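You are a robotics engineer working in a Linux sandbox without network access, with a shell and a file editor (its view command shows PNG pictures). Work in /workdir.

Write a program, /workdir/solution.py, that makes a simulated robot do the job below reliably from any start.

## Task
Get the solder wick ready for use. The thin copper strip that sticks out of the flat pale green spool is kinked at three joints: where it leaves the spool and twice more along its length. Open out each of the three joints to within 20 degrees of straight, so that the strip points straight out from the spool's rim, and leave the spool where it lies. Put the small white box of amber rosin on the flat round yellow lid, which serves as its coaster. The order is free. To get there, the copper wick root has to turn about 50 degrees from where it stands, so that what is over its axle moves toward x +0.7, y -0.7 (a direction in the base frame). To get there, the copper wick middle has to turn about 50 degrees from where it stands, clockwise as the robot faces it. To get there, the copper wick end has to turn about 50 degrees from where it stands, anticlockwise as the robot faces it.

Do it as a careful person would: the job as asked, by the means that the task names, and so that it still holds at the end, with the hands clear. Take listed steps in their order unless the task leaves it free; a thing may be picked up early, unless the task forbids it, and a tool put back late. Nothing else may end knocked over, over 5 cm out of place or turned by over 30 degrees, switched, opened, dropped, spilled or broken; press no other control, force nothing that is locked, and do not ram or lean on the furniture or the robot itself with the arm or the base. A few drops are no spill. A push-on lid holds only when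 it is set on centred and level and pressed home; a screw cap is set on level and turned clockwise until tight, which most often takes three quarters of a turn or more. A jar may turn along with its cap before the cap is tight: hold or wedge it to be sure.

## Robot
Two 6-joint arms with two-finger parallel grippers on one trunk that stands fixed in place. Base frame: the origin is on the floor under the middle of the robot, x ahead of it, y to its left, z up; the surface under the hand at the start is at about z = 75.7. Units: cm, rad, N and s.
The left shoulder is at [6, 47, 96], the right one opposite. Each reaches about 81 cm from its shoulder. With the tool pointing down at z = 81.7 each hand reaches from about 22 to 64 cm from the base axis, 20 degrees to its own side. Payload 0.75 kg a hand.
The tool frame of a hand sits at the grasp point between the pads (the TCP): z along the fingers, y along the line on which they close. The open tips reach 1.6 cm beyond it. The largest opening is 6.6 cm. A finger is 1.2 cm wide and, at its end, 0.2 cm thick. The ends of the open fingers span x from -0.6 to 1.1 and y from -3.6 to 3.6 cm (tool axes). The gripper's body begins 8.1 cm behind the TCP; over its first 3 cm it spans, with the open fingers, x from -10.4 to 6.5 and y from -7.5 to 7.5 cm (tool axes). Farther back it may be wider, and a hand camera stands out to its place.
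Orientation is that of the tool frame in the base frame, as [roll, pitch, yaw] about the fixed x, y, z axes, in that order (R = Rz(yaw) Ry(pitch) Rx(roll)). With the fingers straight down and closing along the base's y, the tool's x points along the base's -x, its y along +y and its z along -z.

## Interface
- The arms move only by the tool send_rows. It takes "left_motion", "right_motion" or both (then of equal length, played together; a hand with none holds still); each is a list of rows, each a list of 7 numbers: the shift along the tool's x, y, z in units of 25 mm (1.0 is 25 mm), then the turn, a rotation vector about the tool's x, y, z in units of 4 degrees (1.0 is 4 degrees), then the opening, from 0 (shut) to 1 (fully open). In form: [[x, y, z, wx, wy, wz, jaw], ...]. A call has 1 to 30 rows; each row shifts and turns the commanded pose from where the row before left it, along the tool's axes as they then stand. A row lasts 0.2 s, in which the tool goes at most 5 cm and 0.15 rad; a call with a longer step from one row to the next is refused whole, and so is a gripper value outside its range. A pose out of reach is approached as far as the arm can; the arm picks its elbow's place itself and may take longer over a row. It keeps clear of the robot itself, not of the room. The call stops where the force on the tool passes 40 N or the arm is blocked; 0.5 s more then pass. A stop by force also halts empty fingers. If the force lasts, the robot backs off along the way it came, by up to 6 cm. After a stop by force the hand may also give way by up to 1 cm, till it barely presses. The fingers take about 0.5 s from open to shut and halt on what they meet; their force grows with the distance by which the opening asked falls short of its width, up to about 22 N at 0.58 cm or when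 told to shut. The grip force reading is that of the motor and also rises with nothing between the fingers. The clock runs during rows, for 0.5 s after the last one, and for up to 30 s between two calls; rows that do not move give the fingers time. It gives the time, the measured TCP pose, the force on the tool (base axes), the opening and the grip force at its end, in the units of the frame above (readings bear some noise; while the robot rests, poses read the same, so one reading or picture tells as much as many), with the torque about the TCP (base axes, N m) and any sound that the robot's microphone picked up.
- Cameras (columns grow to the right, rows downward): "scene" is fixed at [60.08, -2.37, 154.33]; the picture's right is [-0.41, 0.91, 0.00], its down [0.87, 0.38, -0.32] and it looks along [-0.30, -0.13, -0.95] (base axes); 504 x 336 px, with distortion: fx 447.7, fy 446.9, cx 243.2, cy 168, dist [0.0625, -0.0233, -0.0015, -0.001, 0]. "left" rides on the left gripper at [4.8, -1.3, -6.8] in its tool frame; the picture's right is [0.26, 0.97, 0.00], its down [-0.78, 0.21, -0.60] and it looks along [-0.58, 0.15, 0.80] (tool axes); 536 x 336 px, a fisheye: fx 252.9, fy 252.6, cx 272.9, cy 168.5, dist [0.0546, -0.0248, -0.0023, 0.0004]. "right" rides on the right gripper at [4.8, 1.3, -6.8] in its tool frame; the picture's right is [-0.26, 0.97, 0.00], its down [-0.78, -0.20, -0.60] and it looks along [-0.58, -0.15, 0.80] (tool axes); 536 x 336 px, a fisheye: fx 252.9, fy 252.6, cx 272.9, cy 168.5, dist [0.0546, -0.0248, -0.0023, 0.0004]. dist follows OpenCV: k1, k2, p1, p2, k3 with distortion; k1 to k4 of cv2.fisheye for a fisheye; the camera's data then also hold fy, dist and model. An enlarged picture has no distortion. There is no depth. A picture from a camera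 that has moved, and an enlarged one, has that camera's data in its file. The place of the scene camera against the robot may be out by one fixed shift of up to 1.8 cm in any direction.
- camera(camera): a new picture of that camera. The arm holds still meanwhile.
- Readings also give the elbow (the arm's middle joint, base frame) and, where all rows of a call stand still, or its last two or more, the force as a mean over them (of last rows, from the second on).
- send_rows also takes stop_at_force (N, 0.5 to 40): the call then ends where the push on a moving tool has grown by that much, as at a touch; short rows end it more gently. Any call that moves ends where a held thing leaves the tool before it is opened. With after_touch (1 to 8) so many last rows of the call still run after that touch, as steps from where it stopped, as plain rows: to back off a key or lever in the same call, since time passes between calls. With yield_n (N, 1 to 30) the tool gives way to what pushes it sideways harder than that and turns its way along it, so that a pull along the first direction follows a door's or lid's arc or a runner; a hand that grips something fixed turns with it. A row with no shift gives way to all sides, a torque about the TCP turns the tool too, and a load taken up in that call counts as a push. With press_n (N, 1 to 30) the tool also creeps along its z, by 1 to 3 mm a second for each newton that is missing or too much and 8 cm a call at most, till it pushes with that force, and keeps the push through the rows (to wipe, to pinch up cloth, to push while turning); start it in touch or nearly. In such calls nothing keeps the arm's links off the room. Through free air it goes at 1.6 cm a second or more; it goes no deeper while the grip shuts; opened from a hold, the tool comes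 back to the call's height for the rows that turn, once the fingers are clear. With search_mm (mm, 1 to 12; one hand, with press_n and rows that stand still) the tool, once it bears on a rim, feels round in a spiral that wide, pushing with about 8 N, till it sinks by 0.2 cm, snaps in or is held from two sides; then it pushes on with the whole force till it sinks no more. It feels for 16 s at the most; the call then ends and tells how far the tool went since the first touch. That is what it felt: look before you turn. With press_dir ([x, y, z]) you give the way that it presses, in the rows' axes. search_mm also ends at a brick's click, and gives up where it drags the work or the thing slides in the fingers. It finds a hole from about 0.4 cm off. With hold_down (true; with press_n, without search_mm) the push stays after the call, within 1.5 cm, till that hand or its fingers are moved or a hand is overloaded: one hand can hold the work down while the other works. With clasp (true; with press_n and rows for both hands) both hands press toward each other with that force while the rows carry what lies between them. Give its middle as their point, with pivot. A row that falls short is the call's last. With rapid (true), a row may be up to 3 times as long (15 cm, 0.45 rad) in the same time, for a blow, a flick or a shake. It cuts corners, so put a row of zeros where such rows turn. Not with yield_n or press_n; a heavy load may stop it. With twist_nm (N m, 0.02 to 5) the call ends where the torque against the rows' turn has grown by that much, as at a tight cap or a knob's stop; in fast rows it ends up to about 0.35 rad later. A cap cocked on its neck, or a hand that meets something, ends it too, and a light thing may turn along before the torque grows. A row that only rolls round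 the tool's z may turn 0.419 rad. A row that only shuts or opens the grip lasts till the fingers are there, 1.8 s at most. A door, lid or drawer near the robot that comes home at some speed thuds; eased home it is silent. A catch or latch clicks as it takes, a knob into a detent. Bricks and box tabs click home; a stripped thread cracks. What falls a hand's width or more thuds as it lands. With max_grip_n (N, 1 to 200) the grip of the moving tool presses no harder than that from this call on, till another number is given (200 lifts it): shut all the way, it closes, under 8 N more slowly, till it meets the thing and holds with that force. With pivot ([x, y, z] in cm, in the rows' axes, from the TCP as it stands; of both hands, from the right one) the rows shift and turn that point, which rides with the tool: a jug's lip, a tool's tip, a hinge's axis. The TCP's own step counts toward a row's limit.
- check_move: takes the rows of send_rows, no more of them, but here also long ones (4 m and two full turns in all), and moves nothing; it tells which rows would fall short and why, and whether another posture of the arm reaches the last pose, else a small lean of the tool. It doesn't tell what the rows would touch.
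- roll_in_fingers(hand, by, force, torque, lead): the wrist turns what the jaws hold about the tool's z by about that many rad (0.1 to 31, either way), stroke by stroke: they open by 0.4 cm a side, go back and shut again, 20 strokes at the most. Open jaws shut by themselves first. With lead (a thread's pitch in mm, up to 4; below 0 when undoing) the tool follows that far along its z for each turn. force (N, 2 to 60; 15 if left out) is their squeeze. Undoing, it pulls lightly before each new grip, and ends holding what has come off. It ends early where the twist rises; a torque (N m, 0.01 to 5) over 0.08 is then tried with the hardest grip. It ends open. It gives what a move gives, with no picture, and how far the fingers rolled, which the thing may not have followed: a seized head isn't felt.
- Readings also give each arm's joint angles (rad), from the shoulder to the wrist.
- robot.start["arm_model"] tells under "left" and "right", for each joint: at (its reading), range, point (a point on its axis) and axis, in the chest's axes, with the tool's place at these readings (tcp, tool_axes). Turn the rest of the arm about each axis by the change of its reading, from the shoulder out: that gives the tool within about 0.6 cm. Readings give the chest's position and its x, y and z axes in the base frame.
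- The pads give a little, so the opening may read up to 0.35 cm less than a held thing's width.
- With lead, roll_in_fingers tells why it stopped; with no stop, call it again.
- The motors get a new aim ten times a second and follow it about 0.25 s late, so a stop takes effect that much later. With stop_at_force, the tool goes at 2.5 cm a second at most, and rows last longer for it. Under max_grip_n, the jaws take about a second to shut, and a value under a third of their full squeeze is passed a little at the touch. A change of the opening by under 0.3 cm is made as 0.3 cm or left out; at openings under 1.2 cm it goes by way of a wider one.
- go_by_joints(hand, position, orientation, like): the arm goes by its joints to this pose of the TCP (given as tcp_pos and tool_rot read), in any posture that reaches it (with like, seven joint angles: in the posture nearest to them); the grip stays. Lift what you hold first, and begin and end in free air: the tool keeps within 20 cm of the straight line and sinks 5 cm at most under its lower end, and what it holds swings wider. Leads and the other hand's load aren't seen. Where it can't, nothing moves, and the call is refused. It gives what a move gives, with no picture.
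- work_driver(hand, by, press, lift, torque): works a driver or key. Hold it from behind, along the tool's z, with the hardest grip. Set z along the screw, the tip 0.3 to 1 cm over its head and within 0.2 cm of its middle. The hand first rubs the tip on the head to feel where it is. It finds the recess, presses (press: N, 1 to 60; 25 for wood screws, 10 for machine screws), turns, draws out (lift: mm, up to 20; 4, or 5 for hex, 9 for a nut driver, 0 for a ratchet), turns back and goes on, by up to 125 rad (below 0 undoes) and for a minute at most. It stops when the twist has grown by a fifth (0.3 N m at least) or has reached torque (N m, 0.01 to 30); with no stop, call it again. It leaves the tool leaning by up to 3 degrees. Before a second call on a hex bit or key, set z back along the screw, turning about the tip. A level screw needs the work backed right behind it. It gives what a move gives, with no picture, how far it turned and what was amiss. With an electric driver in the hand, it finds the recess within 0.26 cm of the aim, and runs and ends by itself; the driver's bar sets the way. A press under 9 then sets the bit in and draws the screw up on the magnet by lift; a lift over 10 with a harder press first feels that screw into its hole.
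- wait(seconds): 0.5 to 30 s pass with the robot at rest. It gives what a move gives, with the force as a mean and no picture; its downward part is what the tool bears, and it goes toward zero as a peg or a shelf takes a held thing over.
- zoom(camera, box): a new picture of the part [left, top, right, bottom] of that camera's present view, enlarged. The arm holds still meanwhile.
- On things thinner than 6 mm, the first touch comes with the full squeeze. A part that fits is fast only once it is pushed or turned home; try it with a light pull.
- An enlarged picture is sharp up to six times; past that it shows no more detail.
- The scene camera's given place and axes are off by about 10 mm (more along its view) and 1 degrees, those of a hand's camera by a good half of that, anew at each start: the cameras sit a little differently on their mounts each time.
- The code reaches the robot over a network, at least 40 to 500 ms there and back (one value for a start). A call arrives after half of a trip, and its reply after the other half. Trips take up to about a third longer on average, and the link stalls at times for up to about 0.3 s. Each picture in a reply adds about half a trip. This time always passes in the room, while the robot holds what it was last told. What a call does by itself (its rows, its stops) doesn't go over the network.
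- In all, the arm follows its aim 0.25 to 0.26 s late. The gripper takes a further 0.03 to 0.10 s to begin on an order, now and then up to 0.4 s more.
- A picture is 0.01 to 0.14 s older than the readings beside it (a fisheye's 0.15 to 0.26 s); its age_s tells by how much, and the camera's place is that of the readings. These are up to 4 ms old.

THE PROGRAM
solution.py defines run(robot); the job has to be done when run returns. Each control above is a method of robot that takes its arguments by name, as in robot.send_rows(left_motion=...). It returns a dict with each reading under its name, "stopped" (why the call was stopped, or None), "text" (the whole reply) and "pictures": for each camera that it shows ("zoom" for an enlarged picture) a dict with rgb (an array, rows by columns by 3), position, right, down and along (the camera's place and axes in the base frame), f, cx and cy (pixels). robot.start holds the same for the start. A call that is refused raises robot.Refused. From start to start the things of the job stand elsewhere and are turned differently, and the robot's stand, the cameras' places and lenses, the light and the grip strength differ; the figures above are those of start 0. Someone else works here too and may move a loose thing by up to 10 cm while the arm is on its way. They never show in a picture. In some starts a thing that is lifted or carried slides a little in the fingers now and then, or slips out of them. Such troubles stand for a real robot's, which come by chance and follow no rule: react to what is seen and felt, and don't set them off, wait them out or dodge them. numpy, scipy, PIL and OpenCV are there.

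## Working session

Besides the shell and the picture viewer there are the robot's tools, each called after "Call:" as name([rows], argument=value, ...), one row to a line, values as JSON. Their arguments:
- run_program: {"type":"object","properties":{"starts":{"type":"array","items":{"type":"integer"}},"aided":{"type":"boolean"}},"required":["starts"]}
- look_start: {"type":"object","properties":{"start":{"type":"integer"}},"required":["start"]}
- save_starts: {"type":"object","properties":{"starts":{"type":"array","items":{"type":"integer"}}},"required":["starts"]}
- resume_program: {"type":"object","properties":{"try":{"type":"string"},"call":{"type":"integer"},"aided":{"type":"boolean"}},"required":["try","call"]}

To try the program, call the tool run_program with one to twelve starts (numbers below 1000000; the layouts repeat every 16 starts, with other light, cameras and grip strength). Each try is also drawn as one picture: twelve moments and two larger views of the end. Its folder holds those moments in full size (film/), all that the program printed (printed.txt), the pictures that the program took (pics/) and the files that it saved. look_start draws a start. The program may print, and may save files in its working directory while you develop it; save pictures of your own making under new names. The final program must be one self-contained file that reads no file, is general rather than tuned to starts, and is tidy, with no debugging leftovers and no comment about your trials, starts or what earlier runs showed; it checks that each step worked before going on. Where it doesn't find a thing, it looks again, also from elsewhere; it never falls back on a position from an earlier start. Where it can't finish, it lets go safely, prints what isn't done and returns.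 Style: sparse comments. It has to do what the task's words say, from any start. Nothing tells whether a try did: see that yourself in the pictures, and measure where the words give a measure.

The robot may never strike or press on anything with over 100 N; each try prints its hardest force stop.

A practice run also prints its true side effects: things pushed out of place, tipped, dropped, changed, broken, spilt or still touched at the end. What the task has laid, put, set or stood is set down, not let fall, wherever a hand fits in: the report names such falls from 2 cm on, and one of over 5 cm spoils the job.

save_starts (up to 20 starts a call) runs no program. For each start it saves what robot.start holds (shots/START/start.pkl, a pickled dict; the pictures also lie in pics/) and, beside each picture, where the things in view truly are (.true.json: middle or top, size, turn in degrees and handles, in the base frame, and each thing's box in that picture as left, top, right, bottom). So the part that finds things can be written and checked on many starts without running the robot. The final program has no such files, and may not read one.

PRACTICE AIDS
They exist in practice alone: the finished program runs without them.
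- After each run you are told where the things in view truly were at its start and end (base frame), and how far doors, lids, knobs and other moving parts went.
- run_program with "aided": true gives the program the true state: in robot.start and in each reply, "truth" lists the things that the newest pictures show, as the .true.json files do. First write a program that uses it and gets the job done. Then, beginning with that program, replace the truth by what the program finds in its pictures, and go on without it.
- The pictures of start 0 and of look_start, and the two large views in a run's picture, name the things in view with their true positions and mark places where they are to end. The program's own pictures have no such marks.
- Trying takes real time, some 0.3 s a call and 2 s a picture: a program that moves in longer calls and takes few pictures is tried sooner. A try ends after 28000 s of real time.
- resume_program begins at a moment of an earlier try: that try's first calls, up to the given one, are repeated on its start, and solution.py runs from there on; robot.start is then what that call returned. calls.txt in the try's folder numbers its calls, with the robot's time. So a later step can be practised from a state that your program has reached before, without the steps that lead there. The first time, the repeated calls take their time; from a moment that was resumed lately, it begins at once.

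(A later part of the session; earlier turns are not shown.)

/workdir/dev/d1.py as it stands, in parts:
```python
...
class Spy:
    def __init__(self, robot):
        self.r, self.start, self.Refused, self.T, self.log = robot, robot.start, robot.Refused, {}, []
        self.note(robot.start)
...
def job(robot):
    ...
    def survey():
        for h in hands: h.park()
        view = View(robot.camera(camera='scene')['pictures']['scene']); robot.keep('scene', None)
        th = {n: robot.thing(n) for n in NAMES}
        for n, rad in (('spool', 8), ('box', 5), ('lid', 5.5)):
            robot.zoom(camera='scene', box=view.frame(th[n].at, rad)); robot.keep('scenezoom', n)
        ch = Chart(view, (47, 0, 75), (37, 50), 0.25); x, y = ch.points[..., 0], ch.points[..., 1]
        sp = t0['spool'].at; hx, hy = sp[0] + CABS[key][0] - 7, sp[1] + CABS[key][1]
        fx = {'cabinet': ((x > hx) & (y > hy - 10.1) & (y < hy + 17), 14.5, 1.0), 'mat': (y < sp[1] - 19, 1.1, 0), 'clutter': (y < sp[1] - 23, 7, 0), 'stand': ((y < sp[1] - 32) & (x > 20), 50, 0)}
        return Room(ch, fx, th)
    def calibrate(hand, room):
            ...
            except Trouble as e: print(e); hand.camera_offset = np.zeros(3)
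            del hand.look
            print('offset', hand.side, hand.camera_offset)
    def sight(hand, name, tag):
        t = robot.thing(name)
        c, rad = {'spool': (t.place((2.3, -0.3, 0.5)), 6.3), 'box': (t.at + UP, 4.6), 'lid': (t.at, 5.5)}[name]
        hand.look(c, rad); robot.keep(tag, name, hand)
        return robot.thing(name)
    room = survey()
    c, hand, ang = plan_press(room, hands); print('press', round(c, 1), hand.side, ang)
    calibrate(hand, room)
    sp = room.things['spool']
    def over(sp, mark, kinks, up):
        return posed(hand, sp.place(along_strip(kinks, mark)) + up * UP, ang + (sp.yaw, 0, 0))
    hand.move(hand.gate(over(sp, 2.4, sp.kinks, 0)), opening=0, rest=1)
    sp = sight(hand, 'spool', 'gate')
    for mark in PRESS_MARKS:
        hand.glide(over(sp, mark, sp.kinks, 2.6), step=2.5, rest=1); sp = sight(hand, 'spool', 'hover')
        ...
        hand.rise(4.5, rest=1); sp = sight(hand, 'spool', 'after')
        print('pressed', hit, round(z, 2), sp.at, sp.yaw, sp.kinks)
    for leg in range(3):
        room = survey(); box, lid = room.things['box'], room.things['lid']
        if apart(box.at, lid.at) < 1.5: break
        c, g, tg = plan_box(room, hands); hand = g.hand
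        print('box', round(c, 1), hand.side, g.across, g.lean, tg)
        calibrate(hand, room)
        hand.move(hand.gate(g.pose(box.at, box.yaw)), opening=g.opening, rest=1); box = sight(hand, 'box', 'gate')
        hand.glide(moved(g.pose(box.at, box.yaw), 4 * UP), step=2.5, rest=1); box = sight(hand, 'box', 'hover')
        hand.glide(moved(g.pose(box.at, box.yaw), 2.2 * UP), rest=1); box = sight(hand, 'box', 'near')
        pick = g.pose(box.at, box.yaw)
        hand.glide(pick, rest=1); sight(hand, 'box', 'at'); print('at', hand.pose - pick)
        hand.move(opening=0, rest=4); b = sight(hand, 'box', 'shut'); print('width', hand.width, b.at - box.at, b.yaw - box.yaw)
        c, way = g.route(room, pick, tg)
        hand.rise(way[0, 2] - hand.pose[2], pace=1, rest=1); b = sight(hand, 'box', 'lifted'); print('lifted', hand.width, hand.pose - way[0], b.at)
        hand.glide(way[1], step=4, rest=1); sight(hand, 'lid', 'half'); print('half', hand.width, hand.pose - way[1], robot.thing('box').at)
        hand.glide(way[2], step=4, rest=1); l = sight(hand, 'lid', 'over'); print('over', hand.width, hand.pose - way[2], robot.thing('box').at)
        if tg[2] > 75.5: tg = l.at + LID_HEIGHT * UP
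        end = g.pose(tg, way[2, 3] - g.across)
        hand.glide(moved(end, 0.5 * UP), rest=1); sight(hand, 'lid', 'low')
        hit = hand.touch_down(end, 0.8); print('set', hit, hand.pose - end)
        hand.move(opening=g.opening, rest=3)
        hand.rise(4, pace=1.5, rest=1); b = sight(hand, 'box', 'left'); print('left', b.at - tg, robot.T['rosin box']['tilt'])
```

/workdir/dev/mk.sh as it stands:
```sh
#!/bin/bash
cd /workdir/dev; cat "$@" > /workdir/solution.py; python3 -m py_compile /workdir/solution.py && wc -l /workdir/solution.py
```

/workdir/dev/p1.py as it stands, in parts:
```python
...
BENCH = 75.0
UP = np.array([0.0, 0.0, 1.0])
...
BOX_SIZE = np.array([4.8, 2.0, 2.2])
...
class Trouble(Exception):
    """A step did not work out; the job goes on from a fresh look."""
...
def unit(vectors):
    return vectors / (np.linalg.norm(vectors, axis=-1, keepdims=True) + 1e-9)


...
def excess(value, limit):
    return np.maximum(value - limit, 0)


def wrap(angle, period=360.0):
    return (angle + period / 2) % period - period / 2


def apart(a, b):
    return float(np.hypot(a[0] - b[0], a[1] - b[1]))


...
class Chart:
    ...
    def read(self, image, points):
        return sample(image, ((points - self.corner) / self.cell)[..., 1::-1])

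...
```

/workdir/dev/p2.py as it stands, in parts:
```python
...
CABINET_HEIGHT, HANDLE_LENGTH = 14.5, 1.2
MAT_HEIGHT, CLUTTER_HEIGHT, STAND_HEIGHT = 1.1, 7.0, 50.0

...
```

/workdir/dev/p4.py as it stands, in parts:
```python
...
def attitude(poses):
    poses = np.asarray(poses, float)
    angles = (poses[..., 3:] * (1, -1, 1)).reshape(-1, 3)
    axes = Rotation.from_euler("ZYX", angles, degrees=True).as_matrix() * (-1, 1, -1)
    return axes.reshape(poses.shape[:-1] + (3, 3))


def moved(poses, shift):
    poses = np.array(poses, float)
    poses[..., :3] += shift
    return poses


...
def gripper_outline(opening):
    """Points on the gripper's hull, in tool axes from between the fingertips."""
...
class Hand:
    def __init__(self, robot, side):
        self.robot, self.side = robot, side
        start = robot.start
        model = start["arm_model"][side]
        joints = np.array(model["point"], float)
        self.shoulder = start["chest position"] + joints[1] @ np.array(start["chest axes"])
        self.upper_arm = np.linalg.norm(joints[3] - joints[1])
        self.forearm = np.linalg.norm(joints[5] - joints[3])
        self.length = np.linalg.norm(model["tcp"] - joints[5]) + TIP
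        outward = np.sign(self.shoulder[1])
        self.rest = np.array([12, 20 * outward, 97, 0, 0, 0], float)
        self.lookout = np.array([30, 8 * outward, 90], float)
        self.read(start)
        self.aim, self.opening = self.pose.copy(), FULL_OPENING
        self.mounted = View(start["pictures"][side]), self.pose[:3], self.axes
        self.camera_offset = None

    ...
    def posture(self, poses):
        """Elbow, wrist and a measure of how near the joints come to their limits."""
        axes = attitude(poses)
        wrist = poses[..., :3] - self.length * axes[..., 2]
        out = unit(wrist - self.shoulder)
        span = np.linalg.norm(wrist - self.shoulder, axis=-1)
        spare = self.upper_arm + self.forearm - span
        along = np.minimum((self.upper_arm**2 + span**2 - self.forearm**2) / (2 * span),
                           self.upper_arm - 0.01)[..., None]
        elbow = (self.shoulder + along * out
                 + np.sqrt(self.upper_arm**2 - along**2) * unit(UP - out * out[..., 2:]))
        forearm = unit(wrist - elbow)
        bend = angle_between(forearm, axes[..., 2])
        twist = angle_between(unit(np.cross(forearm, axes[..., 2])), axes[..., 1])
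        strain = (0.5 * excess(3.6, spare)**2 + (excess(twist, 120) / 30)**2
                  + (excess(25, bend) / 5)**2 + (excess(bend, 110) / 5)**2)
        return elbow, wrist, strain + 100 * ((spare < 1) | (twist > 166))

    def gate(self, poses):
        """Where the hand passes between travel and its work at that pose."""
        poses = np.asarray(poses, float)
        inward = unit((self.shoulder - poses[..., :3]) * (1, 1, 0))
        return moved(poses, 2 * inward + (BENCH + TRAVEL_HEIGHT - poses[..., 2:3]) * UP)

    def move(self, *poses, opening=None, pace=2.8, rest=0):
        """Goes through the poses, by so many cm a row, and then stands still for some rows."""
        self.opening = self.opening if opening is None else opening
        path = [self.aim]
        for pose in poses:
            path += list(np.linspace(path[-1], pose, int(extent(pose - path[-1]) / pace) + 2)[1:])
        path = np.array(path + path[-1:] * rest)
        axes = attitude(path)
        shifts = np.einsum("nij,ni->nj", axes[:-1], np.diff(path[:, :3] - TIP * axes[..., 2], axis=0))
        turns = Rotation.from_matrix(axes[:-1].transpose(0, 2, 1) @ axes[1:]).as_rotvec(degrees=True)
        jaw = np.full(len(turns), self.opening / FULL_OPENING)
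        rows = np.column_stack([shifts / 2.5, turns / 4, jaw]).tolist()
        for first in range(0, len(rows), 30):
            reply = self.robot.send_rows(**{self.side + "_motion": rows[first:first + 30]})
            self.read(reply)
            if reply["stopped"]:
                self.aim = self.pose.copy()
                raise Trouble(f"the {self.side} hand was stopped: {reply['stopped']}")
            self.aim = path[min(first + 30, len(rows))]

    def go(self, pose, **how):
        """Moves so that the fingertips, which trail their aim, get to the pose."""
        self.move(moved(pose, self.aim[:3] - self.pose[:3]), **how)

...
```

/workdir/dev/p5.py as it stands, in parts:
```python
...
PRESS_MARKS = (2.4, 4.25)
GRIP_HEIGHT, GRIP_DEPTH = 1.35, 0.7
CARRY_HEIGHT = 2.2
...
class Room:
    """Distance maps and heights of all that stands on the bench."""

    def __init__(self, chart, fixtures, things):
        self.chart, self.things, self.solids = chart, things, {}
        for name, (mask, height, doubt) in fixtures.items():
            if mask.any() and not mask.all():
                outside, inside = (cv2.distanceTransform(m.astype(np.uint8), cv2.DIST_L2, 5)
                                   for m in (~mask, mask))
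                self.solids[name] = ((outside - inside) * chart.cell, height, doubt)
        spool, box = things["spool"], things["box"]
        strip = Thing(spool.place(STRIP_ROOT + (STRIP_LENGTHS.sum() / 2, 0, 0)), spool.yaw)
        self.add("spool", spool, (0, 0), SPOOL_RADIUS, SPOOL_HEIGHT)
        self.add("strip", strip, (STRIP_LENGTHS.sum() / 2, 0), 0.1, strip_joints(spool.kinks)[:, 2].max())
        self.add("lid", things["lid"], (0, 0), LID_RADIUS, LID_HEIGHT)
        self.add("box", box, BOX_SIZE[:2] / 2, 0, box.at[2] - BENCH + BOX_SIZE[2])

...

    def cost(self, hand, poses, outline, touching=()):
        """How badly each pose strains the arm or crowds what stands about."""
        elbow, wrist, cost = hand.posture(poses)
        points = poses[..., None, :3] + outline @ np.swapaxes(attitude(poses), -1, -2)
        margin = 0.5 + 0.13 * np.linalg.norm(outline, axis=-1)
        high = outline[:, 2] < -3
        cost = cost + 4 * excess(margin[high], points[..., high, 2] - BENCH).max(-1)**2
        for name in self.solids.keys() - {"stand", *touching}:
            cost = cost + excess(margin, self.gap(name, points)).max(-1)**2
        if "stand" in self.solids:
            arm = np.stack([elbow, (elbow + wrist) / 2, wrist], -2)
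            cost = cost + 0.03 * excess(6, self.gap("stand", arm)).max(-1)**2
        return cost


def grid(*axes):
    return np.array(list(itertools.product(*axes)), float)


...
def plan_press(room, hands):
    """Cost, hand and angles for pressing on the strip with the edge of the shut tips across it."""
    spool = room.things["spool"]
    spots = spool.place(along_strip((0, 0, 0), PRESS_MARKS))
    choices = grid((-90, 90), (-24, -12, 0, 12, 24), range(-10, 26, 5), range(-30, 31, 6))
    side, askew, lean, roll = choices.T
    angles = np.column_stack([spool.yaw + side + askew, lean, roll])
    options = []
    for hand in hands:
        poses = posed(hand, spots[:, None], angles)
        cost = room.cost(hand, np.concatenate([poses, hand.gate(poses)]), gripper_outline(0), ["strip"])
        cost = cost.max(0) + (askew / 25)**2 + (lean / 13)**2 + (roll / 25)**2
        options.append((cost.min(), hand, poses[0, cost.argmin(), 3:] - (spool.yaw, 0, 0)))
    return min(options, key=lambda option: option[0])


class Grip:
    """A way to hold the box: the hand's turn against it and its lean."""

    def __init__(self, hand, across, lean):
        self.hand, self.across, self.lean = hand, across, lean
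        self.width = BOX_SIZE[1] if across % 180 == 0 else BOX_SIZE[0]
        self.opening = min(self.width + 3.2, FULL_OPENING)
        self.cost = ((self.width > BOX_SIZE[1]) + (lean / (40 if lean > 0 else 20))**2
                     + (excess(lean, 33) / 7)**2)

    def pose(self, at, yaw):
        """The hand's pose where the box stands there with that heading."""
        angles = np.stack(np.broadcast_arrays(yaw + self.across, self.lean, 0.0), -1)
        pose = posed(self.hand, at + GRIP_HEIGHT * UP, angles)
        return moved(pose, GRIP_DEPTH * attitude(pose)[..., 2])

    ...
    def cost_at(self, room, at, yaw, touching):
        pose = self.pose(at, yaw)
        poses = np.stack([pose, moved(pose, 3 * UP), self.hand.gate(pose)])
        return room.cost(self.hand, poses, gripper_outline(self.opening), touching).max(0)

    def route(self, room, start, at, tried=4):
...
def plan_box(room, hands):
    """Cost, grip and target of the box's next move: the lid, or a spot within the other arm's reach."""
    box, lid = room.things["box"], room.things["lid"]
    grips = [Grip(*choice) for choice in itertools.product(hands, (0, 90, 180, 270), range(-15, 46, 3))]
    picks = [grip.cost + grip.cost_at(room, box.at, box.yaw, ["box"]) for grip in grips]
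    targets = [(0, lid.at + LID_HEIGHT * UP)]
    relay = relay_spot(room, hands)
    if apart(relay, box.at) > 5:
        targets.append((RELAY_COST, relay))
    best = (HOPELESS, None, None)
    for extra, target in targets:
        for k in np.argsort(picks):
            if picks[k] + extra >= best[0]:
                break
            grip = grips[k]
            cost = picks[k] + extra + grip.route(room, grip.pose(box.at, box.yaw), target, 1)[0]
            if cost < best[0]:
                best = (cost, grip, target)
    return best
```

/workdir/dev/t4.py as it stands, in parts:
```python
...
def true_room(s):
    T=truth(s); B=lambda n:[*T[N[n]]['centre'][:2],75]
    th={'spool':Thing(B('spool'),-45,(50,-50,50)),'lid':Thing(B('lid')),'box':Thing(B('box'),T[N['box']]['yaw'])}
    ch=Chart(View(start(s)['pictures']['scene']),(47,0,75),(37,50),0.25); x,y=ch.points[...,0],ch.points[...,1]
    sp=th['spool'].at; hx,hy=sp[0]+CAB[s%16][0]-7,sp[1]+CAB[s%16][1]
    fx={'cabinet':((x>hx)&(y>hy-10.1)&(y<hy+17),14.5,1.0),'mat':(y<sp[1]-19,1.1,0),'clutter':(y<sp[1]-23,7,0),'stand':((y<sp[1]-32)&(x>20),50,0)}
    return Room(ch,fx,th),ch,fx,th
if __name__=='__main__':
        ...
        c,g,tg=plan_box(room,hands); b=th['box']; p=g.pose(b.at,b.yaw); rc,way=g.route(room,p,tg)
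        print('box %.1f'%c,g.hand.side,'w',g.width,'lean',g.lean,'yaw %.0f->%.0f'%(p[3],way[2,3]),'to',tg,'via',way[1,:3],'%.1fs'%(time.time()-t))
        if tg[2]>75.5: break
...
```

```bash
cd /workdir; python3 - <<'EOF'
p='/workdir/dev/p5.py'; s=open(p).read()
s=s.replace('''    def __init__(self, chart, fixtures, things):
        self.chart, self.things, self.solids = chart, things, {}
''','''    def __init__(self, chart, fixtures, microscope, things):
        self.chart, self.microscope, self.things, self.solids = chart, microscope, things, {}
''')
a=s.index('    def cost(self, hand'); b=s.index('def grid(')
s=s[:a]+'''    def microscope_gap(self, points):
        gaps = []
        for a, b, radius in self.microscope:
            part = np.clip((points - a) @ (b - a) / np.sum((b - a)**2), 0, 1)[..., None]
            gaps.append(np.linalg.norm(points - a - part * (b - a), axis=-1) - radius)
        return np.min(gaps, axis=0)

    def cost(self, hand, poses, outline, touching=()):
        """How badly each pose strains the arm or crowds what stands about."""
        arm, cost = hand.posture(poses)
        points = poses[..., None, :3] + outline @ np.swapaxes(attitude(poses), -1, -2)
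        margin = 0.5 + 0.13 * np.linalg.norm(outline, axis=-1)
        high = outline[:, 2] < -3
        cost = cost + 4 * excess(margin[high], points[..., high, 2] - BENCH).max(-1)**2
        for name in self.solids.keys() - set(touching):
            cost = cost + excess(margin, self.gap(name, points)).max(-1)**2
        gap = self.microscope_gap(np.concatenate([arm, points[..., high, :]], -2)).min(-1)
        return cost + 0.7 * excess(3.5, gap)**2

    def cost_of_visit(self, hand, poses, outline, touching):
        """The worst cost on the way from the hand's rest down to each pose."""
        gates = hand.gate(poses)
        way = [gates + part * (hand.rest - gates) for part in (0.3, 0.15, 0)] + [moved(poses, 3 * UP), poses]
        return self.cost(hand, np.stack(way), outline, touching).max(0)


'''+s[b:]
s=s.replace('''        cost = room.cost(hand, np.concatenate([poses, hand.gate(poses)]), gripper_outline(0), ["strip"])
        cost = cost.max(0) + (askew''','''        cost = room.cost_of_visit(hand, poses, gripper_outline(0), ["strip"])
        cost = cost.max(0) + (askew''')
s=s.replace('''    def __init__(self, hand, across, lean):
        self.hand, self.across, self.lean = hand, across, lean
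''','''    def __init__(self, hand, across, askew, lean):
        self.hand, self.across, self.lean = hand, across + askew, lean
''')
s=s.replace('''                     + (excess(lean, 33) / 7)**2)''','''                     + (excess(lean, 33) / 7)**2 + abs(askew) / 10 * self.width / BOX_SIZE[1])''')
s=s.replace('''        pose = self.pose(at, yaw)
        poses = np.stack([pose, moved(pose, 3 * UP), self.hand.gate(pose)])
        return room.cost(self.hand, poses, gripper_outline(self.opening), touching).max(0)
''','''        return room.cost_of_visit(self.hand, self.pose(at, yaw), gripper_outline(self.opening), touching)
''')
s=s.replace('''    grips = [Grip(*choice) for choice in itertools.product(hands, (0, 90, 180, 270), range(-15, 46, 3))]
''','''    choices = itertools.product(hands, (0, 90, 180, 270), (0, -8, 8, -16, 16), range(-12, 46, 3))
    grips = [Grip(*choice) for choice in choices]
''')
s=s.replace("GRIP_HEIGHT, GRIP_DEPTH = 1.35, 0.7","GRIP_HEIGHT, GRIP_DEPTH = 1.45, 0.7")
open(p,'w').write(s)

p='/workdir/dev/p4.py'; s=open(p).read()
s=s.replace('''        self.rest = np.array([12, 20 * outward, 97, 0, 0, 0], float)
        self.lookout = np.array([30, 8 * outward, 90], float)
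''','''        self.rest = np.array([12, 19 * outward, 97, -35 * outward, 0, 0], float)
        self.lookout = np.array([30, 7 * outward, 90], float)
''')
s=s.replace('''        """Elbow, wrist and a measure of how near the joints come to their limits."""''','''        """Points on the arm's hull, and a measure of how near the joints come to their limits."""''')
s=s.replace('''        return elbow, wrist, strain + 100 * ((spare < 1) | (twist > 166))
''','''        hinge = unit(np.cross(UP, out))
        corner = elbow + 5.5 * np.cross(unit(elbow - self.shoulder), hinge)
        hull = [(point, 7) for point in (corner, (corner + elbow) / 2, elbow, elbow + 5 * forearm)]
        hull += [(elbow + part * (wrist - elbow), 2.5) for part in (0.33, 0.5, 0.67, 0.83, 1)]
        hull = [point + side * half * hinge for point, half in hull for side in (-1, 0, 1)]
        return np.stack(hull, -2), strain + 100 * ((spare < 1) | (twist > 166))
''')
s=s.replace('''            if reply["stopped"]:
                self.aim = self.pose.copy()
                raise Trouble(f"the {self.side} hand was stopped: {reply['stopped']}")
            self.aim = path[min(first + 30, len(rows))]
''','''            self.aim = path[min(first + 30, len(rows))]
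            if reply["stopped"] or np.linalg.norm(self.aim[:3] - self.pose[:3]) > 3.5:
                self.aim = self.pose.copy()
                raise Trouble(f"the {self.side} hand fell short: {reply['stopped']}")
''')
open(p,'w').write(s)

p='/workdir/dev/p2.py'; s=open(p).read()
s=s.replace('''MAT_HEIGHT, CLUTTER_HEIGHT, STAND_HEIGHT = 1.1, 7.0, 50.0''','''MAT_DEPTH, MAT_HEIGHT, CLUTTER_HEIGHT = 28.6, 1.1, 7.0
# Head, nearer eyepiece and boom of the microscope: rods (end, end, radius) from the mat's near corner.
MICROSCOPE = (((7.1, 19.1, 19), (7.1, 19.1, 33), 5.3), ((-3.7, 15.7, 42), (5.1, 15.7, 34), 2.0),
              ((7.1, 19.1, 28), (32, 19.1, 28), 5.0))


def microscope_at(corner, side):
    return [(corner + np.multiply(a, (1, side, 1)), corner + np.multiply(b, (1, side, 1)), radius)
            for a, b, radius in MICROSCOPE]''')
open(p,'w').write(s)

p='/workdir/dev/t4.py'; s=open(p).read()
s=s.replace(",'stand':((y<sp[1]-32)&(x>20),50,0)}","}; global M; M=microscope_at(sp+(-12.9,-19.9,0),-1)").replace("Room(ch,fx,th)","Room(ch,fx,M,th)")
s=s.replace("'to',tg,'via',way[1,:3],","'skew',wrap(g.across,90),'gap %.1f'%room.microscope_gap(g.hand.posture(p)[0]).min(),'to',tg,")
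open(p,'w').write(s)
p='/workdir/dev/d1.py'; s=open(p).read()
s=s.replace(", 'stand': ((y < sp[1] - 32) & (x > 20), 50, 0)}","}").replace("Room(ch, fx, th)","Room(ch, fx, microscope_at(sp + (-12.9, -19.9, 0), -1), th)")
s=s.replace("hand.move(hand.gate(g.pose(box.at, box.yaw)), opening=g.opening, rest=1); box = sight(hand, 'box', 'gate')\n","hand.move(hand.gate(g.pose(box.at, box.yaw)), opening=g.opening, rest=1); box = sight(hand, 'box', 'gate')\n        if apart(box.at, room.things['box'].at) > 1: print('moved', box.at, box.yaw); continue\n")
s=s.replace("        hand.move(opening=g.opening, rest=3)\n","        hand.move(moved(hand.aim, 0.6 * UP)); hand.move(opening=g.opening, rest=3)\n")
s=s.replace("    room = survey()\n    c, hand","    room = survey()\n    c, hand")
open(p,'w').write(s)
EOF
cd dev; python3 t4.py; ./mk.sh p1.py p2.py p3.py p4.py p5.py d1.py
```

```text
0 press 0.0 right [45.  0.  0.] | box 2.4 right w 2.0 lean 33 yaw 11->21 skew -16.0 gap 4.6 to [54.  -0.6 75.9] 1.3s
1 press 0.4 right [ 45.   5. -12.] | box 1.3 right w 2.0 lean 33 yaw 11->38 skew 0.0 gap 6.6 to [55.5  0.  75.9] 1.2s
2 press 0.9 left [ 45.   0. -24.] | box 3.4 left w 4.8 lean 36 yaw -53->-53 skew 0.0 gap 44.3 to [59.  14.4 75.9] 1.3s
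3 press 1.6 right [ 45.  10. -18.] | box 1.8 left w 4.8 lean 30 yaw -57->-0 skew 0.0 gap 37.0 to [54.1  5.  75.9] 2.1s
4 press 0.0 right [45.  0.  0.] | box 0.7 right w 2.0 lean 30 yaw -48->-0 skew 0.0 gap 11.3 to [53.3 -5.  75.9] 1.6s
5 press 0.2 right [45.  5. -6.] | box 1.7 right w 4.8 lean 33 yaw -16->-0 skew 0.0 gap 6.1 to [56.  -5.  75.9] 1.4s
6 press 0.3 right [ 45.   0. -12.] | box 2.7 left w 2.0 lean 39 yaw -59->-22 skew 0.0 gap 40.5 to [54.   4.2 75.9] 2.0s
7 press 0.3 right [ 45.   0. -12.] | box 4.0 right w 4.8 lean 39 yaw -57->0 skew 0.0 gap 4.8 to [50.9  0.  75.9] 1.3s
8 press 0.0 right [45.  0.  0.] | box 5.8 right w 4.8 lean 42 yaw 12->15 skew -8.0 gap 9.2 to [54.  -1.1 75.9] 1.2s
9 press 0.5 left [-135.    0.   18.] | box 1.6 left w 4.8 lean 30 yaw -16->-0 skew 0.0 gap 33.0 to [51.  10.  75.9] 1.2s
10 press 0.3 right [45.  0. -6.] | box 5.5 right w 2.0 lean 27 yaw -34->-8 skew 0.0 gap 3.4 to [44.  1. 75.] 2.0s
    box 0.9 left w 2.0 lean 33 yaw -8->-37 skew 0.0 gap 42.1 to [59.   3.4 75.9] 2.9s
11 press 0.3 right [ 45.   0. -12.] | box 4.1 right w 4.8 lean 36 yaw 19->45 skew 0.0 gap 3.2 to [54.   3.5 75.9] 1.3s
12 press 0.2 right [ 45.   0. -12.] | box 1.1 right w 2.0 lean 30 yaw -67->0 skew 0.0 gap 11.1 to [51.1 -5.  75.9] 2.0s
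13 press 1.6 right [ 45.  10. -18.] | box 13.8 right w 2.0 lean 45 yaw -7->36 skew -16.0 gap 0.9 to [56.   5.  75.9] 1.6s
14 press 0.5 left [-135.    0.   18.] | box 0.6 left w 2.0 lean 30 yaw 21->-0 skew 0.0 gap 28.5 to [57.8 10.  75.9] 1.2s
15 press 0.1 left [-135.    0.    6.] | box 3.8 left w 2.0 lean 42 yaw 24->23 skew 0.0 gap 25.4 to [49.7 15.  75.9] 1.2s
777 /workdir/solution.py
```

Call:
run_program(starts=[2,8,12,13,15,26], aided=true)

```text
start 2: the program ran to its end; ended at 118 s after 95 calls; force stops 0; side effects: none; picture: runs/013_start2/film.png
truly, at the start (base frame, cm): rosin box middle [60.0, 5.8, 76.1], turned -143.0 degrees; flux tub lid middle [59.0, 14.4, 75.4], turned -90.0 degrees; flux paste tub middle [44.6, -20.2, 77.8], turned -153.0 degrees; microscope head middle [41.2, -35.0, 104.8], slid to -0.0 (shut -2.0, open 2.0); dust blower middle [41.8, -29.6, 78.8]; battery cell pack middle [58.0, -24.3, 78.2], turned -90.0 degrees; heat tape roll middle [56.9, -24.5, 77.0], turned -90.0 degrees; solder wick spool middle [47.0, 4.0, 75.4], turned -90.0 degrees; microscope cord middle [63.3, -26.9, 85.1]; focus knob middle [51.1, -42.6, 96.5], turned to -0.2 degrees (shut -300.0, open 300.0); grey chip middle [44.6, -39.2, 76.1], turned -94.0 degrees; green chip middle [45.8, -40.6, 76.1], turned -94.0 degrees; solder paste jar middle [41.6, -43.0, 77.5], turned 10.0 degrees; paste jar lid middle [48.5, -43.1, 76.4], turned -90.0 degrees; speakers drawer middle [73.3, 20.8, 86.1], slid to 0.0 (shut 0.0, open 9.5); motors drawer middle [73.3, 14.1, 86.1], slid to 0.0 (shut 0.0, open 9.5)
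truly, at the end (base frame, cm): rosin box middle [59.5, 14.4, 77.0], turned -143.0 degrees; flux tub lid middle [59.0, 14.4, 75.4], turned -90.0 degrees; microscope head middle [41.2, -35.0, 104.8], slid to -0.0 (shut -2.0, open 2.0); dust blower middle [41.8, -29.6, 78.8]; flux paste tub middle [44.6, -20.2, 77.8], turned -153.0 degrees; soldering iron middle [32.1, -49.5, 76.4], turned 180.0 degrees; solder wick spool middle [46.4, 4.4, 75.4], turned -88.0 degrees; solder paste jar middle [41.6, -43.0, 77.5], turned 10.0 degrees
truly, parts that move: microscope head slides from -20 (shut) to 20 (open) mm: -0 at the start, -0 to -0 on the way, -0 at the end; focus knob turns from -300 (shut) to 300 (open) degrees: -0.2 at the start, -0.2 to -0.2 on the way, -0.2 at the end; speakers drawer slides from 0 (shut) to 95 (open) mm: 0 at the start, 0 to 0 on the way, 0 at the end; motors drawer slides from 0 (shut) to 95 (open) mm: 0 at the start, 0 to 0 on the way, 0 at the end; ports drawer slides from 0 (shut) to 95 (open) mm: 0 at the start, 0 to 0 on the way, 0 at the end; copper wick root turns from -60 (shut) to 60 (open) degrees: 49.9 at the start, -9.8 to 49.9 on the way, -3.3 at the end; copper wick middle turns from -60 (shut) to 60 (open) degrees: -50 at the start, -50.3 to 9.7 on the way, -2.9 at the end; copper wick end turns from -60 (shut) to 60 (open) degrees: 50 at the start, 6 to 50 on the way, 6.4 at the end
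press 0.9 left [ 90.   0. -24.]
offset left [0.25 0.1  0.15]
pressed True 75.33 [46.3  4.7 75. ] -45.0 [-9.5  9.4 49.9]
pressed True 75.28 [46.4  4.4 75. ] -43.0 [-3.3 -2.9  6.4]
box 3.4 left 90 36 [59.  14.4 75.9]
at [-0.03  0.03 -0.07  0.08 -0.53 -0.26]
width 4.73 [0.3 0.1 0. ] -1.0
lifted 4.73 [-0.49  0.14 -1.16  0.43 -2.08 -1.12] [59.8  6.2 76. ]
half 4.73 [-0.02  0.01  0.04  0.23 -1.91 -0.78] [59.8 10.2 77.3]
over 4.73 [ 0.02 -0.06  0.15  0.33 -1.79 -1.01] [59.3 14.4 77.4]
set True [ 0.26 -0.11  1.29 -0.3  -0.02  0.09]
left [0.5 0.  0. ] 0

start 8: the program ran to its end; ended at 132 s after 114 calls; force stops 0; side effects: none; picture: runs/013_start8/film.png
truly, at the start (base frame, cm): rosin box middle [56.8, -9.5, 76.1], turned 110.0 degrees; flux tub lid middle [54.0, -1.1, 75.4], turned -90.0 degrees; microscope head middle [36.2, -50.0, 104.8], slid to -0.0 (shut -2.0, open 2.0); zoom knob middle [32.2, -52.3, 99.7], turned to 0.0 degrees (shut 0.0, open 270.0); flux paste tub middle [41.3, -35.0, 77.8], turned -57.0 degrees; dust blower middle [36.8, -44.6, 78.8]; battery cell pack middle [53.0, -39.3, 78.2], turned -90.0 degrees; heat tape roll middle [51.9, -39.5, 77.0], turned -90.0 degrees; microscope cord middle [58.3, -41.9, 85.1]; solder wick spool middle [42.0, -11.0, 75.4], turned -90.0 degrees; grey chip middle [39.6, -54.2, 76.1], turned -94.0 degrees; green chip middle [40.8, -55.6, 76.1], turned -94.0 degrees; solder paste jar middle [36.6, -58.0, 77.5], turned 10.0 degrees; paste jar lid middle [43.5, -58.1, 76.4], turned -90.0 degrees; speakers drawer middle [68.3, 5.3, 86.1], slid to 0.0 (shut 0.0, open 9.5); motors drawer middle [68.3, -1.4, 86.1], slid to 0.0 (shut 0.0, open 9.5)
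truly, at the end (base frame, cm): rosin box middle [54.0, -1.2, 77.0], turned 106.0 degrees; flux tub lid middle [53.8, -1.3, 75.4], turned -90.0 degrees; solder wick spool middle [41.7, -11.9, 75.4], turned -88.0 degrees; flux paste tub middle [41.3, -35.0, 77.8], turned -57.0 degrees; microscope head middle [36.2, -50.0, 104.8], slid to -0.0 (shut -2.0, open 2.0); dust blower middle [36.8, -44.6, 78.8]; ring light switch middle [43.0, -46.1, 102.3], turned to 44.0 degrees (shut 0.0, open 44.0)
truly, parts that move: microscope head slides from -20 (shut) to 20 (open) mm: -0 at the start, -0 to -0 on the way, -0 at the end; zoom knob turns from 0 (shut) to 270 (open) degrees: 0 at the start, 0 to 0 on the way, 0 at the end; speakers drawer slides from 0 (shut) to 95 (open) mm: 0 at the start, 0 to 0 on the way, 0 at the end; motors drawer slides from 0 (shut) to 95 (open) mm: 0 at the start, 0 to 0 on the way, 0 at the end; ring light switch turns from 0 (shut) to 44 (open) degrees: 44 at the start, 44 to 44 on the way, 44 at the end; copper wick root turns from -60 (shut) to 60 (open) degrees: 49.9 at the start, -9.9 to 49.9 on the way, -9.4 at the end; copper wick middle turns from -60 (shut) to 60 (open) degrees: -50 at the start, -50.3 to 11.1 on the way, 10.2 at the end; copper wick end turns from -60 (shut) to 60 (open) degrees: 50 at the start, 48.3 to 50 on the way, 48.4 at the end
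press 0.0 right [90.  0.  0.]
offset right [ 0.02 -0.15 -0.01]
pressed False 74.86 [ 41.2 -11.2  75. ] -46.0 [-9.6  9.6 49.9]
pressed False 74.84 [ 41.7 -11.9  75. ] -43.0 [-9.4 10.2 48.4]
box 5.7 right 262 39 [54.  -1.1 75.9]
at [ 0.02  0.03 -0.03 -0.3   0.59  0.09]
width 4.86 [ 0.1 -0.2  0. ] 0.0
lifted 4.85 [-0.57 -0.43 -0.2   1.01 -0.9  -1.47] [ 48.  -13.3  77.1]
half 4.85 [ 0.16  0.17 -0.12  0.    0.02 -0.32] [51.6 -6.7 77.3]
over 4.85 [ 0.06  0.08 -0.05  0.08 -0.1  -0.32] [54.3 -1.  77.4]
set False [ 0.02  0.   -0.26 -0.09  0.42  0.09]
left [ 0.  -0.1  0. ] 0

start 12: the program ran to its end; ended at 172 s after 175 calls; force stops 0; side effects: none; picture: runs/013_start12/film.png
truly, at the start (base frame, cm): copper wick root middle [43.5, -13.2, 75.9], turned to 49.9 degrees (shut -60.0, open 60.0); copper wick middle middle [44.4, -14.2, 76.5], turned to -50.0 degrees (shut -60.0, open 60.0); copper wick end middle [45.3, -15.2, 77.2], turned to 50.0 degrees (shut -60.0, open 60.0); rosin box middle [42.5, -17.6, 76.1], turned -67.0 degrees; flux tub lid middle [51.1, -5.0, 75.4], turned -90.0 degrees; microscope head middle [36.2, -50.0, 104.8], slid to -0.0 (shut -2.0, open 2.0); zoom knob middle [32.2, -52.3, 99.7], turned to 0.0 degrees (shut 0.0, open 270.0); solder wick spool middle [42.0, -11.0, 75.4], turned -90.0 degrees; speakers drawer middle [65.4, 1.3, 86.1], slid to 0.0 (shut 0.0, open 9.5); cameras drawer middle [65.4, 8.0, 86.1], slid to 0.0 (shut 0.0, open 9.5); motors drawer middle [65.4, -5.4, 86.1], slid to 0.0 (shut 0.0, open 9.5); shields drawer middle [65.4, 1.3, 81.4], slid to 0.0 (shut 0.0, open 9.5); chips drawer middle [65.4, 8.0, 81.4], slid to 0.0 (shut 0.0, open 9.5); flux paste tub middle [34.6, -36.1, 77.8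], turned -6.0 degrees; trays drawer middle [65.4, -5.4, 81.4], slid to 0.0 (shut 0.0, open 9.5); parts cabinet middle [66.2, -2.0, 82.2], turned -90.0 degrees
truly, at the end (base frame, cm): copper wick root middle [43.3, -13.6, 75.2], turned to -9.5 degrees (shut -60.0, open 60.0); copper wick middle middle [44.3, -14.8, 75.0], turned to 9.3 degrees (shut -60.0, open 60.0); copper wick end middle [45.1, -15.9, 75.7], turned to 49.3 degrees (shut -60.0, open 60.0); rosin box middle [51.1, -5.4, 77.0], turned 9.0 degrees; flux tub lid middle [51.0, -7.1, 75.4], turned -73.0 degrees; solder wick spool middle [41.8, -11.0, 75.4], turned -94.0 degrees; trays drawer middle [65.4, -5.4, 81.4], slid to 0.0 (shut 0.0, open 9.5); motors drawer middle [65.4, -5.4, 86.1], slid to 0.0 (shut 0.0, open 9.5); shields drawer middle [65.4, 1.3, 81.4], slid to 0.0 (shut 0.0, open 9.5); speakers drawer middle [65.4, 1.3, 86.1], slid to 0.0 (shut 0.0, open 9.5); flex drawer middle [65.4, -5.4, 76.7], slid to 0.0 (shut 0.0, open 9.5); parts cabinet middle [66.2, -2.0, 82.2], turned -90.0 degrees; tips drawer middle [65.4, 1.3, 76.7], slid to 0.0 (shut 0.0, open 9.5); keys drawer middle [65.4, -12.1, 81.4], slid to 0.0 (shut 0.0, open 9.5); ports drawer middle [65.4, -12.1, 86.1], slid to 0.0 (shut 0.0, open 9.5); suckers drawer middle [65.4, -12.1, 76.7], slid to 0.0 (shut 0.0, open 9.5)
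truly, parts that move: copper wick root turns from -60 (shut) to 60 (open) degrees: 49.9 at the start, -11.8 to 49.9 on the way, -9.5 at the end; copper wick middle turns from -60 (shut) to 60 (open) degrees: -50 at the start, -50.3 to 12.3 on the way, 9.3 at the end; copper wick end turns from -60 (shut) to 60 (open) degrees: 50 at the start, 49.3 to 50 on the way, 49.3 at the end; microscope head slides from -20 (shut) to 20 (open) mm: -0 at the start, -0 to -0 on the way, -0 at the end; zoom knob turns from 0 (shut) to 270 (open) degrees: 0 at the start, 0 to 0 on the way, 0 at the end; speakers drawer slides from 0 (shut) to 95 (open) mm: 0 at the start, 0 to 0 on the way, 0 at the end; cameras drawer slides from 0 (shut) to 95 (open) mm: 0 at the start, 0 to 0 on the way, 0 at the end; motors drawer slides from 0 (shut) to 95 (open) mm: 0 at the start, 0 to 0 on the way, 0 at the end
press 0.2 right [ 90.   0. -12.]
offset right [-0.11  0.61 -0.53]
pressed False 74.81 [ 41.7 -10.9  75. ] -46.0 [-9.5  9.4 49.9]
pressed False 74.75 [ 41.7 -11.1  75. ] -52.0 [-9.4  9.3 49.4]
box 1.6 right 0 33 [51.1 -5.  75.9]
at [-0.15 -0.24 -0.2  -0.47  0.29  0.09]
width 1.97 [1.3 0.7 0. ] 7.0
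lifted 1.97 [-0.46 -0.59  0.06  0.22  0.92 -1.18] [ 43.4 -17.4  77.5]
half 1.97 [ 0.03  0.09 -0.   -0.52  0.17 -0.03] [47.9 -9.8 77.6]
over 1.97 [-0.02  0.14 -0.02  0.13  0.17 -0.49] [51.7 -3.  77.5]
set False [ 0.2  -0.02 -0.32 -0.39  0.8   0.49]
left [0.8 1.9 0. ] 0
box 1.1 right 0 36 [51.3 -4.9 75.9]
at [ 0.32 -0.02  0.72 -0.    1.13  0.09]
width 0.0 [0.4 1.5 0. ] 10.0
lifted 0.0 [-0.34 -0.31 -0.44  0.8  -0.3  -1.98] [51.7 -2.2 75.9]
half 0.0 [-0.48  0.11 -0.39  1.04 -0.88 -2.5 ] [51.3 -2.5 75.9]
over 0.0 [ 0.16  0.03 -0.01  1.62 -0.82 -2.5 ] [51.3 -2.6 75.9]
set True [ 0.3   0.32  1.74 -0.1  -0.02 -0.38]
left [0.2 1.8 0. ] 0
box 0.8 right 0 33 [51.1 -4.4 75.9]
at [ 0.29  0.09  0.85  0.29  1.43 -0.26]
width 0.0 [0.2 1.7 0. ] 6.0
lifted 0.0 [-0.3  -0.16 -0.21  0.81 -0.51 -1.58] [50.9 -1.6 75.9]
half 0.0 [-0.39  0.1  -0.22  1.08 -0.91 -1.92] [50.7 -2.3 75.9]
over 0.0 [-0.06 -0.13 -0.2   1.29 -1.32 -2.21] [51.  -3.4 75.9]
set True [ 0.17  0.13  1.11  0.78 -0.28 -1.12]
left [ 0.2 -0.4  0. ] 0

start 13: the program ran to its end; ended at 102 s after 104 calls; force stops 0; side effects: none; picture: runs/013_start13/film.png
truly, at the start (base frame, cm): rosin box middle [57.0, -14.3, 76.1], turned -171.0 degrees; flux tub lid middle [56.0, 5.0, 75.4], turned -90.0 degrees; ring light switch middle [47.9, -36.2, 102.3], turned to 44.0 degrees (shut 0.0, open 44.0); microscope head middle [41.2, -40.0, 104.8], slid to -0.0 (shut -2.0, open 2.0); flux paste tub middle [41.4, -25.8, 77.8], turned 23.0 degrees; solder wick spool middle [47.0, -1.0, 75.4], turned -90.0 degrees; dust blower middle [41.8, -34.7, 78.8]; battery cell pack middle [58.0, -29.4, 78.2], turned -90.0 degrees; heat tape roll middle [56.9, -29.5, 77.0], turned -90.0 degrees; focus knob middle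 [51.1, -47.6, 96.5], turned to -0.2 degrees (shut -300.0, open 300.0); microscope cord middle [63.3, -31.9, 85.1]; speakers drawer middle [70.3, 11.3, 86.1], slid to 0.0 (shut 0.0, open 9.5); motors drawer middle [70.3, 4.6, 86.1], slid to 0.0 (shut 0.0, open 9.5); cameras drawer middle [70.3, 18.0, 86.1], slid to 0.0 (shut 0.0, open 9.5); ports drawer middle [70.3, -2.1, 86.1], slid to 0.0 (shut 0.0, open 9.5); grey chip middle [44.6, -44.2, 76.1], turned -94.0 degrees
truly, at the end (base frame, cm): rosin box middle [56.7, 5.1, 77.0], turned -146.0 degrees; flux tub lid middle [56.0, 4.9, 75.4], turned -90.0 degrees; zoom knob middle [37.2, -42.3, 99.7], turned to 0.0 degrees (shut 0.0, open 270.0); flux paste tub middle [41.4, -25.8, 77.8], turned 23.0 degrees; microscope head middle [41.2, -40.0, 104.8], slid to -0.0 (shut -2.0, open 2.0); dust blower middle [41.8, -34.7, 78.8]; ring light switch middle [47.9, -36.2, 102.3], turned to 44.0 degrees (shut 0.0, open 44.0)
truly, parts that move: ring light switch turns from 0 (shut) to 44 (open) degrees: 44 at the start, 44 to 44 on the way, 44 at the end; microscope head slides from -20 (shut) to 20 (open) mm: -0 at the start, -0 to -0 on the way, -0 at the end; focus knob turns from -300 (shut) to 300 (open) degrees: -0.2 at the start, -0.2 to -0.2 on the way, -0.2 at the end; speakers drawer slides from 0 (shut) to 95 (open) mm: 0 at the start, 0 to 0 on the way, 0 at the end; motors drawer slides from 0 (shut) to 95 (open) mm: 0 at the start, 0 to 0 on the way, 0 at the end; cameras drawer slides from 0 (shut) to 95 (open) mm: 0 at the start, 0 to 0 on the way, 0 at the end; ports drawer slides from 0 (shut) to 95 (open) mm: 0 at the start, 0 to 0 on the way, 0 at the end; copper wick root turns from -60 (shut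) to 60 (open) degrees: 49.9 at the start, -3.8 to 49.9 on the way, 0.1 at the end
press 1.6 right [ 90.  10. -18.]
offset right [-0.93 -0.25  0.54]
pressed True 75.4 [46.8 -0.6 75. ] -44.0 [-3.8 -2.1 49.9]
pressed True 75.33 [46.8 -0.6 75. ] -43.0 [ 0.1 -9.8 15.1]
box 13.8 right 164 45 [56.   5.  75.9]
at [ 0.12  0.05  0.27 -0.71 -0.08  0.38]
width 1.96 [ 0.5 -0.3  0. ] 339.0
lifted 1.96 [-0.26 -0.21 -0.42  0.78 -1.28 -1.29] [ 57.  -15.   76.6]
half 1.92 [ 0.02  0.08  0.06 -0.33  0.21  0.09] [57.  -4.7 77.2]
over 1.92 [ 0.04  0.   -0.16 -0.37  0.09  0.38] [56.7  5.1 77.5]
set False [-0.    0.04 -0.43 -0.03  0.38  0.09]
left [0.7 0.1 0. ] 0

start 15: the program ran to its end; ended at 126 s after 99 calls; force stops 0; side effects: none; picture: runs/013_start15/film.png
truly, at the start (base frame, cm): copper wick root middle [43.5, 6.7, 75.9], turned to 49.9 degrees (shut -60.0, open 60.0); copper wick middle middle [44.4, 5.8, 76.5], turned to -50.0 degrees (shut -60.0, open 60.0); copper wick end middle [45.3, 4.8, 77.2], turned to 50.0 degrees (shut -60.0, open 60.0); rosin box middle [52.6, 7.8, 76.1], turned -156.0 degrees; flux tub lid middle [49.7, 15.0, 75.4], turned -90.0 degrees; flux paste tub middle [37.8, -15.3, 77.8], turned -9.0 degrees; cameras drawer middle [64.0, 28.0, 86.1], slid to 0.0 (shut 0.0, open 9.5); speakers drawer middle [64.0, 21.3, 86.1], slid to 0.0 (shut 0.0, open 9.5); dust blower middle [36.8, -24.7, 78.8]; solder wick spool middle [42.0, 9.0, 75.4], turned -90.0 degrees; ring light switch middle [42.9, -26.2, 102.3], turned to 44.0 degrees (shut 0.0, open 44.0); chips drawer middle [64.0, 28.0, 81.4], slid to 0.0 (shut 0.0, open 9.5); shields drawer middle [64.0, 21.3, 81.4], slid to 0.0 (shut 0.0, open 9.5); motors drawer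 middle [64.0, 14.6, 86.1], slid to 0.0 (shut 0.0, open 9.5); microscope head middle [36.2, -30.0, 104.8], slid to -0.0 (shut -2.0, open 2.0); parts cabinet middle [64.9, 18.0, 82.2], turned -90.0 degrees
truly, at the end (base frame, cm): copper wick root middle [43.1, 7.4, 75.2], turned to -7.8 degrees (shut -60.0, open 60.0); copper wick middle middle [44.2, 6.2, 75.1], turned to 5.9 degrees (shut -60.0, open 60.0); copper wick end middle [45.3, 4.9, 75.0], turned to 1.8 degrees (shut -60.0, open 60.0); rosin box middle [49.3, 15.8, 77.0], turned -155.0 degrees; flux tub lid middle [49.6, 15.2, 75.4], turned -90.0 degrees; zoom knob middle [32.2, -32.3, 99.7], turned to 0.0 degrees (shut 0.0, open 270.0); microscope head middle [36.2, -30.0, 104.8], slid to -0.0 (shut -2.0, open 2.0); ring light switch middle [42.9, -26.2, 102.3], turned to 44.0 degrees (shut 0.0, open 44.0); dust blower middle [36.8, -24.7, 78.8]; flux paste tub middle [37.8, -15.3, 77.8], turned -9.0 degrees; soldering iron middle [27.1, -44.5, 76.4], turned 180.0 degrees; solder paste jar middle [36.6, -38.0, 77.5], turned 10.0 degrees; solder wick spool middle [41.4, 9.8, 75.4], turned -90.0 degrees; grey chip middle [39.6, -34.2, 76.1], turned -94.0 degrees; green chip middle [40.8, -35.6, 76.1], turned -94.0 degrees; phone main board middle [34.4, -48.8, 77.3], turned -64.0 degrees
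truly, parts that move: copper wick root turns from -60 (shut) to 60 (open) degrees: 49.9 at the start, -10.1 to 49.9 on the way, -7.8 at the end; copper wick middle turns from -60 (shut) to 60 (open) degrees: -50 at the start, -50.6 to 10.2 on the way, 5.9 at the end; copper wick end turns from -60 (shut) to 60 (open) degrees: 50 at the start, 1.6 to 50 on the way, 1.8 at the end; cameras drawer slides from 0 (shut) to 95 (open) mm: 0 at the start, 0 to 0 on the way, 0 at the end; speakers drawer slides from 0 (shut) to 95 (open) mm: 0 at the start, 0 to 0 on the way, 0 at the end; ring light switch turns from 0 (shut) to 44 (open) degrees: 44 at the start, 44 to 44 on the way, 44 at the end; chips drawer slides from 0 (shut) to 95 (open) mm: 0 at the start, 0 to 0 on the way, 0 at the end; shields drawer slides from 0 (shut) to 95 (open) mm: 0 at the start, 0 to 0 on the way, 0 at the end
press 0.1 left [-90.   0.   6.]
offset left [-0.75 -0.1   1.41]
pressed True 75.08 [41.4  9.7 75. ] -45.0 [-9.6  9.4 49.9]
pressed True 75.1 [41.4  9.8 75. ] -45.0 [-7.8  5.9  1.8]
box 3.8 left 180 42 [49.7 15.  75.9]
at [0.04 0.07 0.13 0.1  0.28 0.09]
width 1.95 [-0.2  0.4  0. ] 3.0
lifted 1.95 [-0.25  0.31 -0.37 -1.22  0.06  1.98] [52.   8.6 76.7]
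half 1.95 [-0.24 -0.23  0.26 -1.44 -0.12  2.33] [50.6 11.7 77.4]
over 1.95 [-0.05  0.08  0.21 -1.72 -0.23  2.38] [49.3 15.7 77.4]
set True [ 0.09  0.02  0.03  0.51  0.8  -0.72]
left [-0.4  0.8  0. ] 0

start 26: the program ran to its end; ended at 153 s after 157 calls; force stops 0; side effects: none; picture: runs/013_start26/film.png
truly, at the start (base frame, cm): rosin box middle [49.8, -20.0, 76.1], turned 146.0 degrees; flux tub lid middle [59.0, 3.4, 75.4], turned -90.0 degrees; ring light switch middle [48.0, -41.1, 102.3], turned to 44.0 degrees (shut 0.0, open 44.0); microscope head middle [41.2, -45.0, 104.9], slid to 0.09 (shut -2.0, open 2.0); flux paste tub middle [42.3, -31.0, 77.8], turned 67.0 degrees; dust blower middle [41.8, -39.6, 78.8]; microscope cord middle [63.3, -36.9, 85.1]; battery cell pack middle [58.0, -34.3, 78.2], turned -90.0 degrees; heat tape roll middle [56.9, -34.5, 77.0], turned -90.0 degrees; solder wick spool middle [47.0, -6.0, 75.4], turned -90.0 degrees; grey chip middle [44.6, -49.2, 76.1], turned -94.0 degrees; green chip middle [45.8, -50.6, 76.1], turned -94.0 degrees; solder paste jar middle [41.6, -53.0, 77.5], turned 10.0 degrees; paste jar lid middle [48.5, -53.1, 76.4], turned -90.0 degrees; glue tube middle [52.2, -56.5, 77.2], turned 174.0 degrees; copper tip pack middle [59.6, -55.7, 76.8], turned -116.0 degrees
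truly, at the end (base frame, cm): rosin box middle [57.9, 4.7, 77.0], turned 142.0 degrees; flux tub lid middle [58.7, 3.7, 75.4], turned -90.0 degrees; flux paste tub middle [42.3, -31.0, 77.8], turned 67.0 degrees; microscope head middle [41.2, -45.0, 104.9], slid to 0.09 (shut -2.0, open 2.0); dust blower middle [41.8, -39.6, 78.8]; ring light switch middle [48.0, -41.1, 102.3], turned to 44.0 degrees (shut 0.0, open 44.0); solder wick spool middle [47.1, -5.9, 75.4], turned -81.0 degrees
truly, parts that move: ring light switch turns from 0 (shut) to 44 (open) degrees: 44 at the start, 44 to 44 on the way, 44 at the end; microscope head slides from -20 (shut) to 20 (open) mm: 0.9 at the start, 0.9 to 0.9 on the way, 0.9 at the end; copper wick root turns from -60 (shut) to 60 (open) degrees: 49.9 at the start, 21.8 to 49.9 on the way, 21.8 at the end; copper wick middle turns from -60 (shut) to 60 (open) degrees: -50 at the start, -51.1 to -50 on the way, -51.1 at the end; copper wick end turns from -60 (shut) to 60 (open) degrees: 50 at the start, 49.4 to 50 on the way, 49.4 at the end; ports drawer slides from 0 (shut) to 95 (open) mm: 0 at the start, 0 to 0 on the way, 0 at the end; keys drawer slides from 0 (shut) to 95 (open) mm: 0 at the start, 0 to 0 on the way, 0 at the end; suckers drawer slides from 0 (shut) to 95 (open) mm: 0 at the start, 0 to 0 on the way, 0 at the end
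press 0.3 right [90.  0. -6.]
offset right [-1.04  0.07  0.58]
pressed False 74.84 [47.  -5.9 75. ] -40.0 [ 38.5 -50.   50. ]
pressed False 74.87 [47.1 -5.9 75. ] -36.0 [ 21.8 -51.1  49.4]
box 5.5 right 180 27 [44.1  1.  75. ]
at [ 0.03  0.05  0.05 -0.53  0.9   0.78]
width 1.93 [-0.9 -0.8  0.1] -8.0
lifted 1.93 [-0.6  -0.42  0.12  0.33 -0.01 -1.12] [ 48.4 -21.   77.3]
half 1.93 [ 0.21 -0.08  0.08  0.09  0.62 -0.21] [ 46.4 -10.4  77. ]
over 1.93 [ 0.08  0.11 -0.02  0.07  0.62 -0.26] [43.5  0.2 76.5]
set True [ 0.11  0.04  0.29 -0.33  1.59  1.24]
left [-0.6 -1.1  0. ] 0
box 0.8 left 180 33 [59.   3.4 75.9]
offset left [-0.87 -0.06  0.77]
at [-0.06  0.02  0.01  0.59  0.63 -0.78]
width 1.93 [0.1 0.9 0. ] 2.0
lifted 1.93 [-0.57  0.8  -0.42 -0.78 -1.32  1.52] [43.   1.5 76.8]
half 1.93 [ 0.08 -0.16 -0.09  0.46  0.12 -0.32] [51.   2.5 76.7]
over 1.93 [-0.27 -0.21  0.08 -0.01  0.06 -0.61] [58.1  4.2 76.5]
set True [ 0.25 -0.21  0.76  0.22  1.89 -0.78]
left [-1.1  1.3  0. ] 0
```

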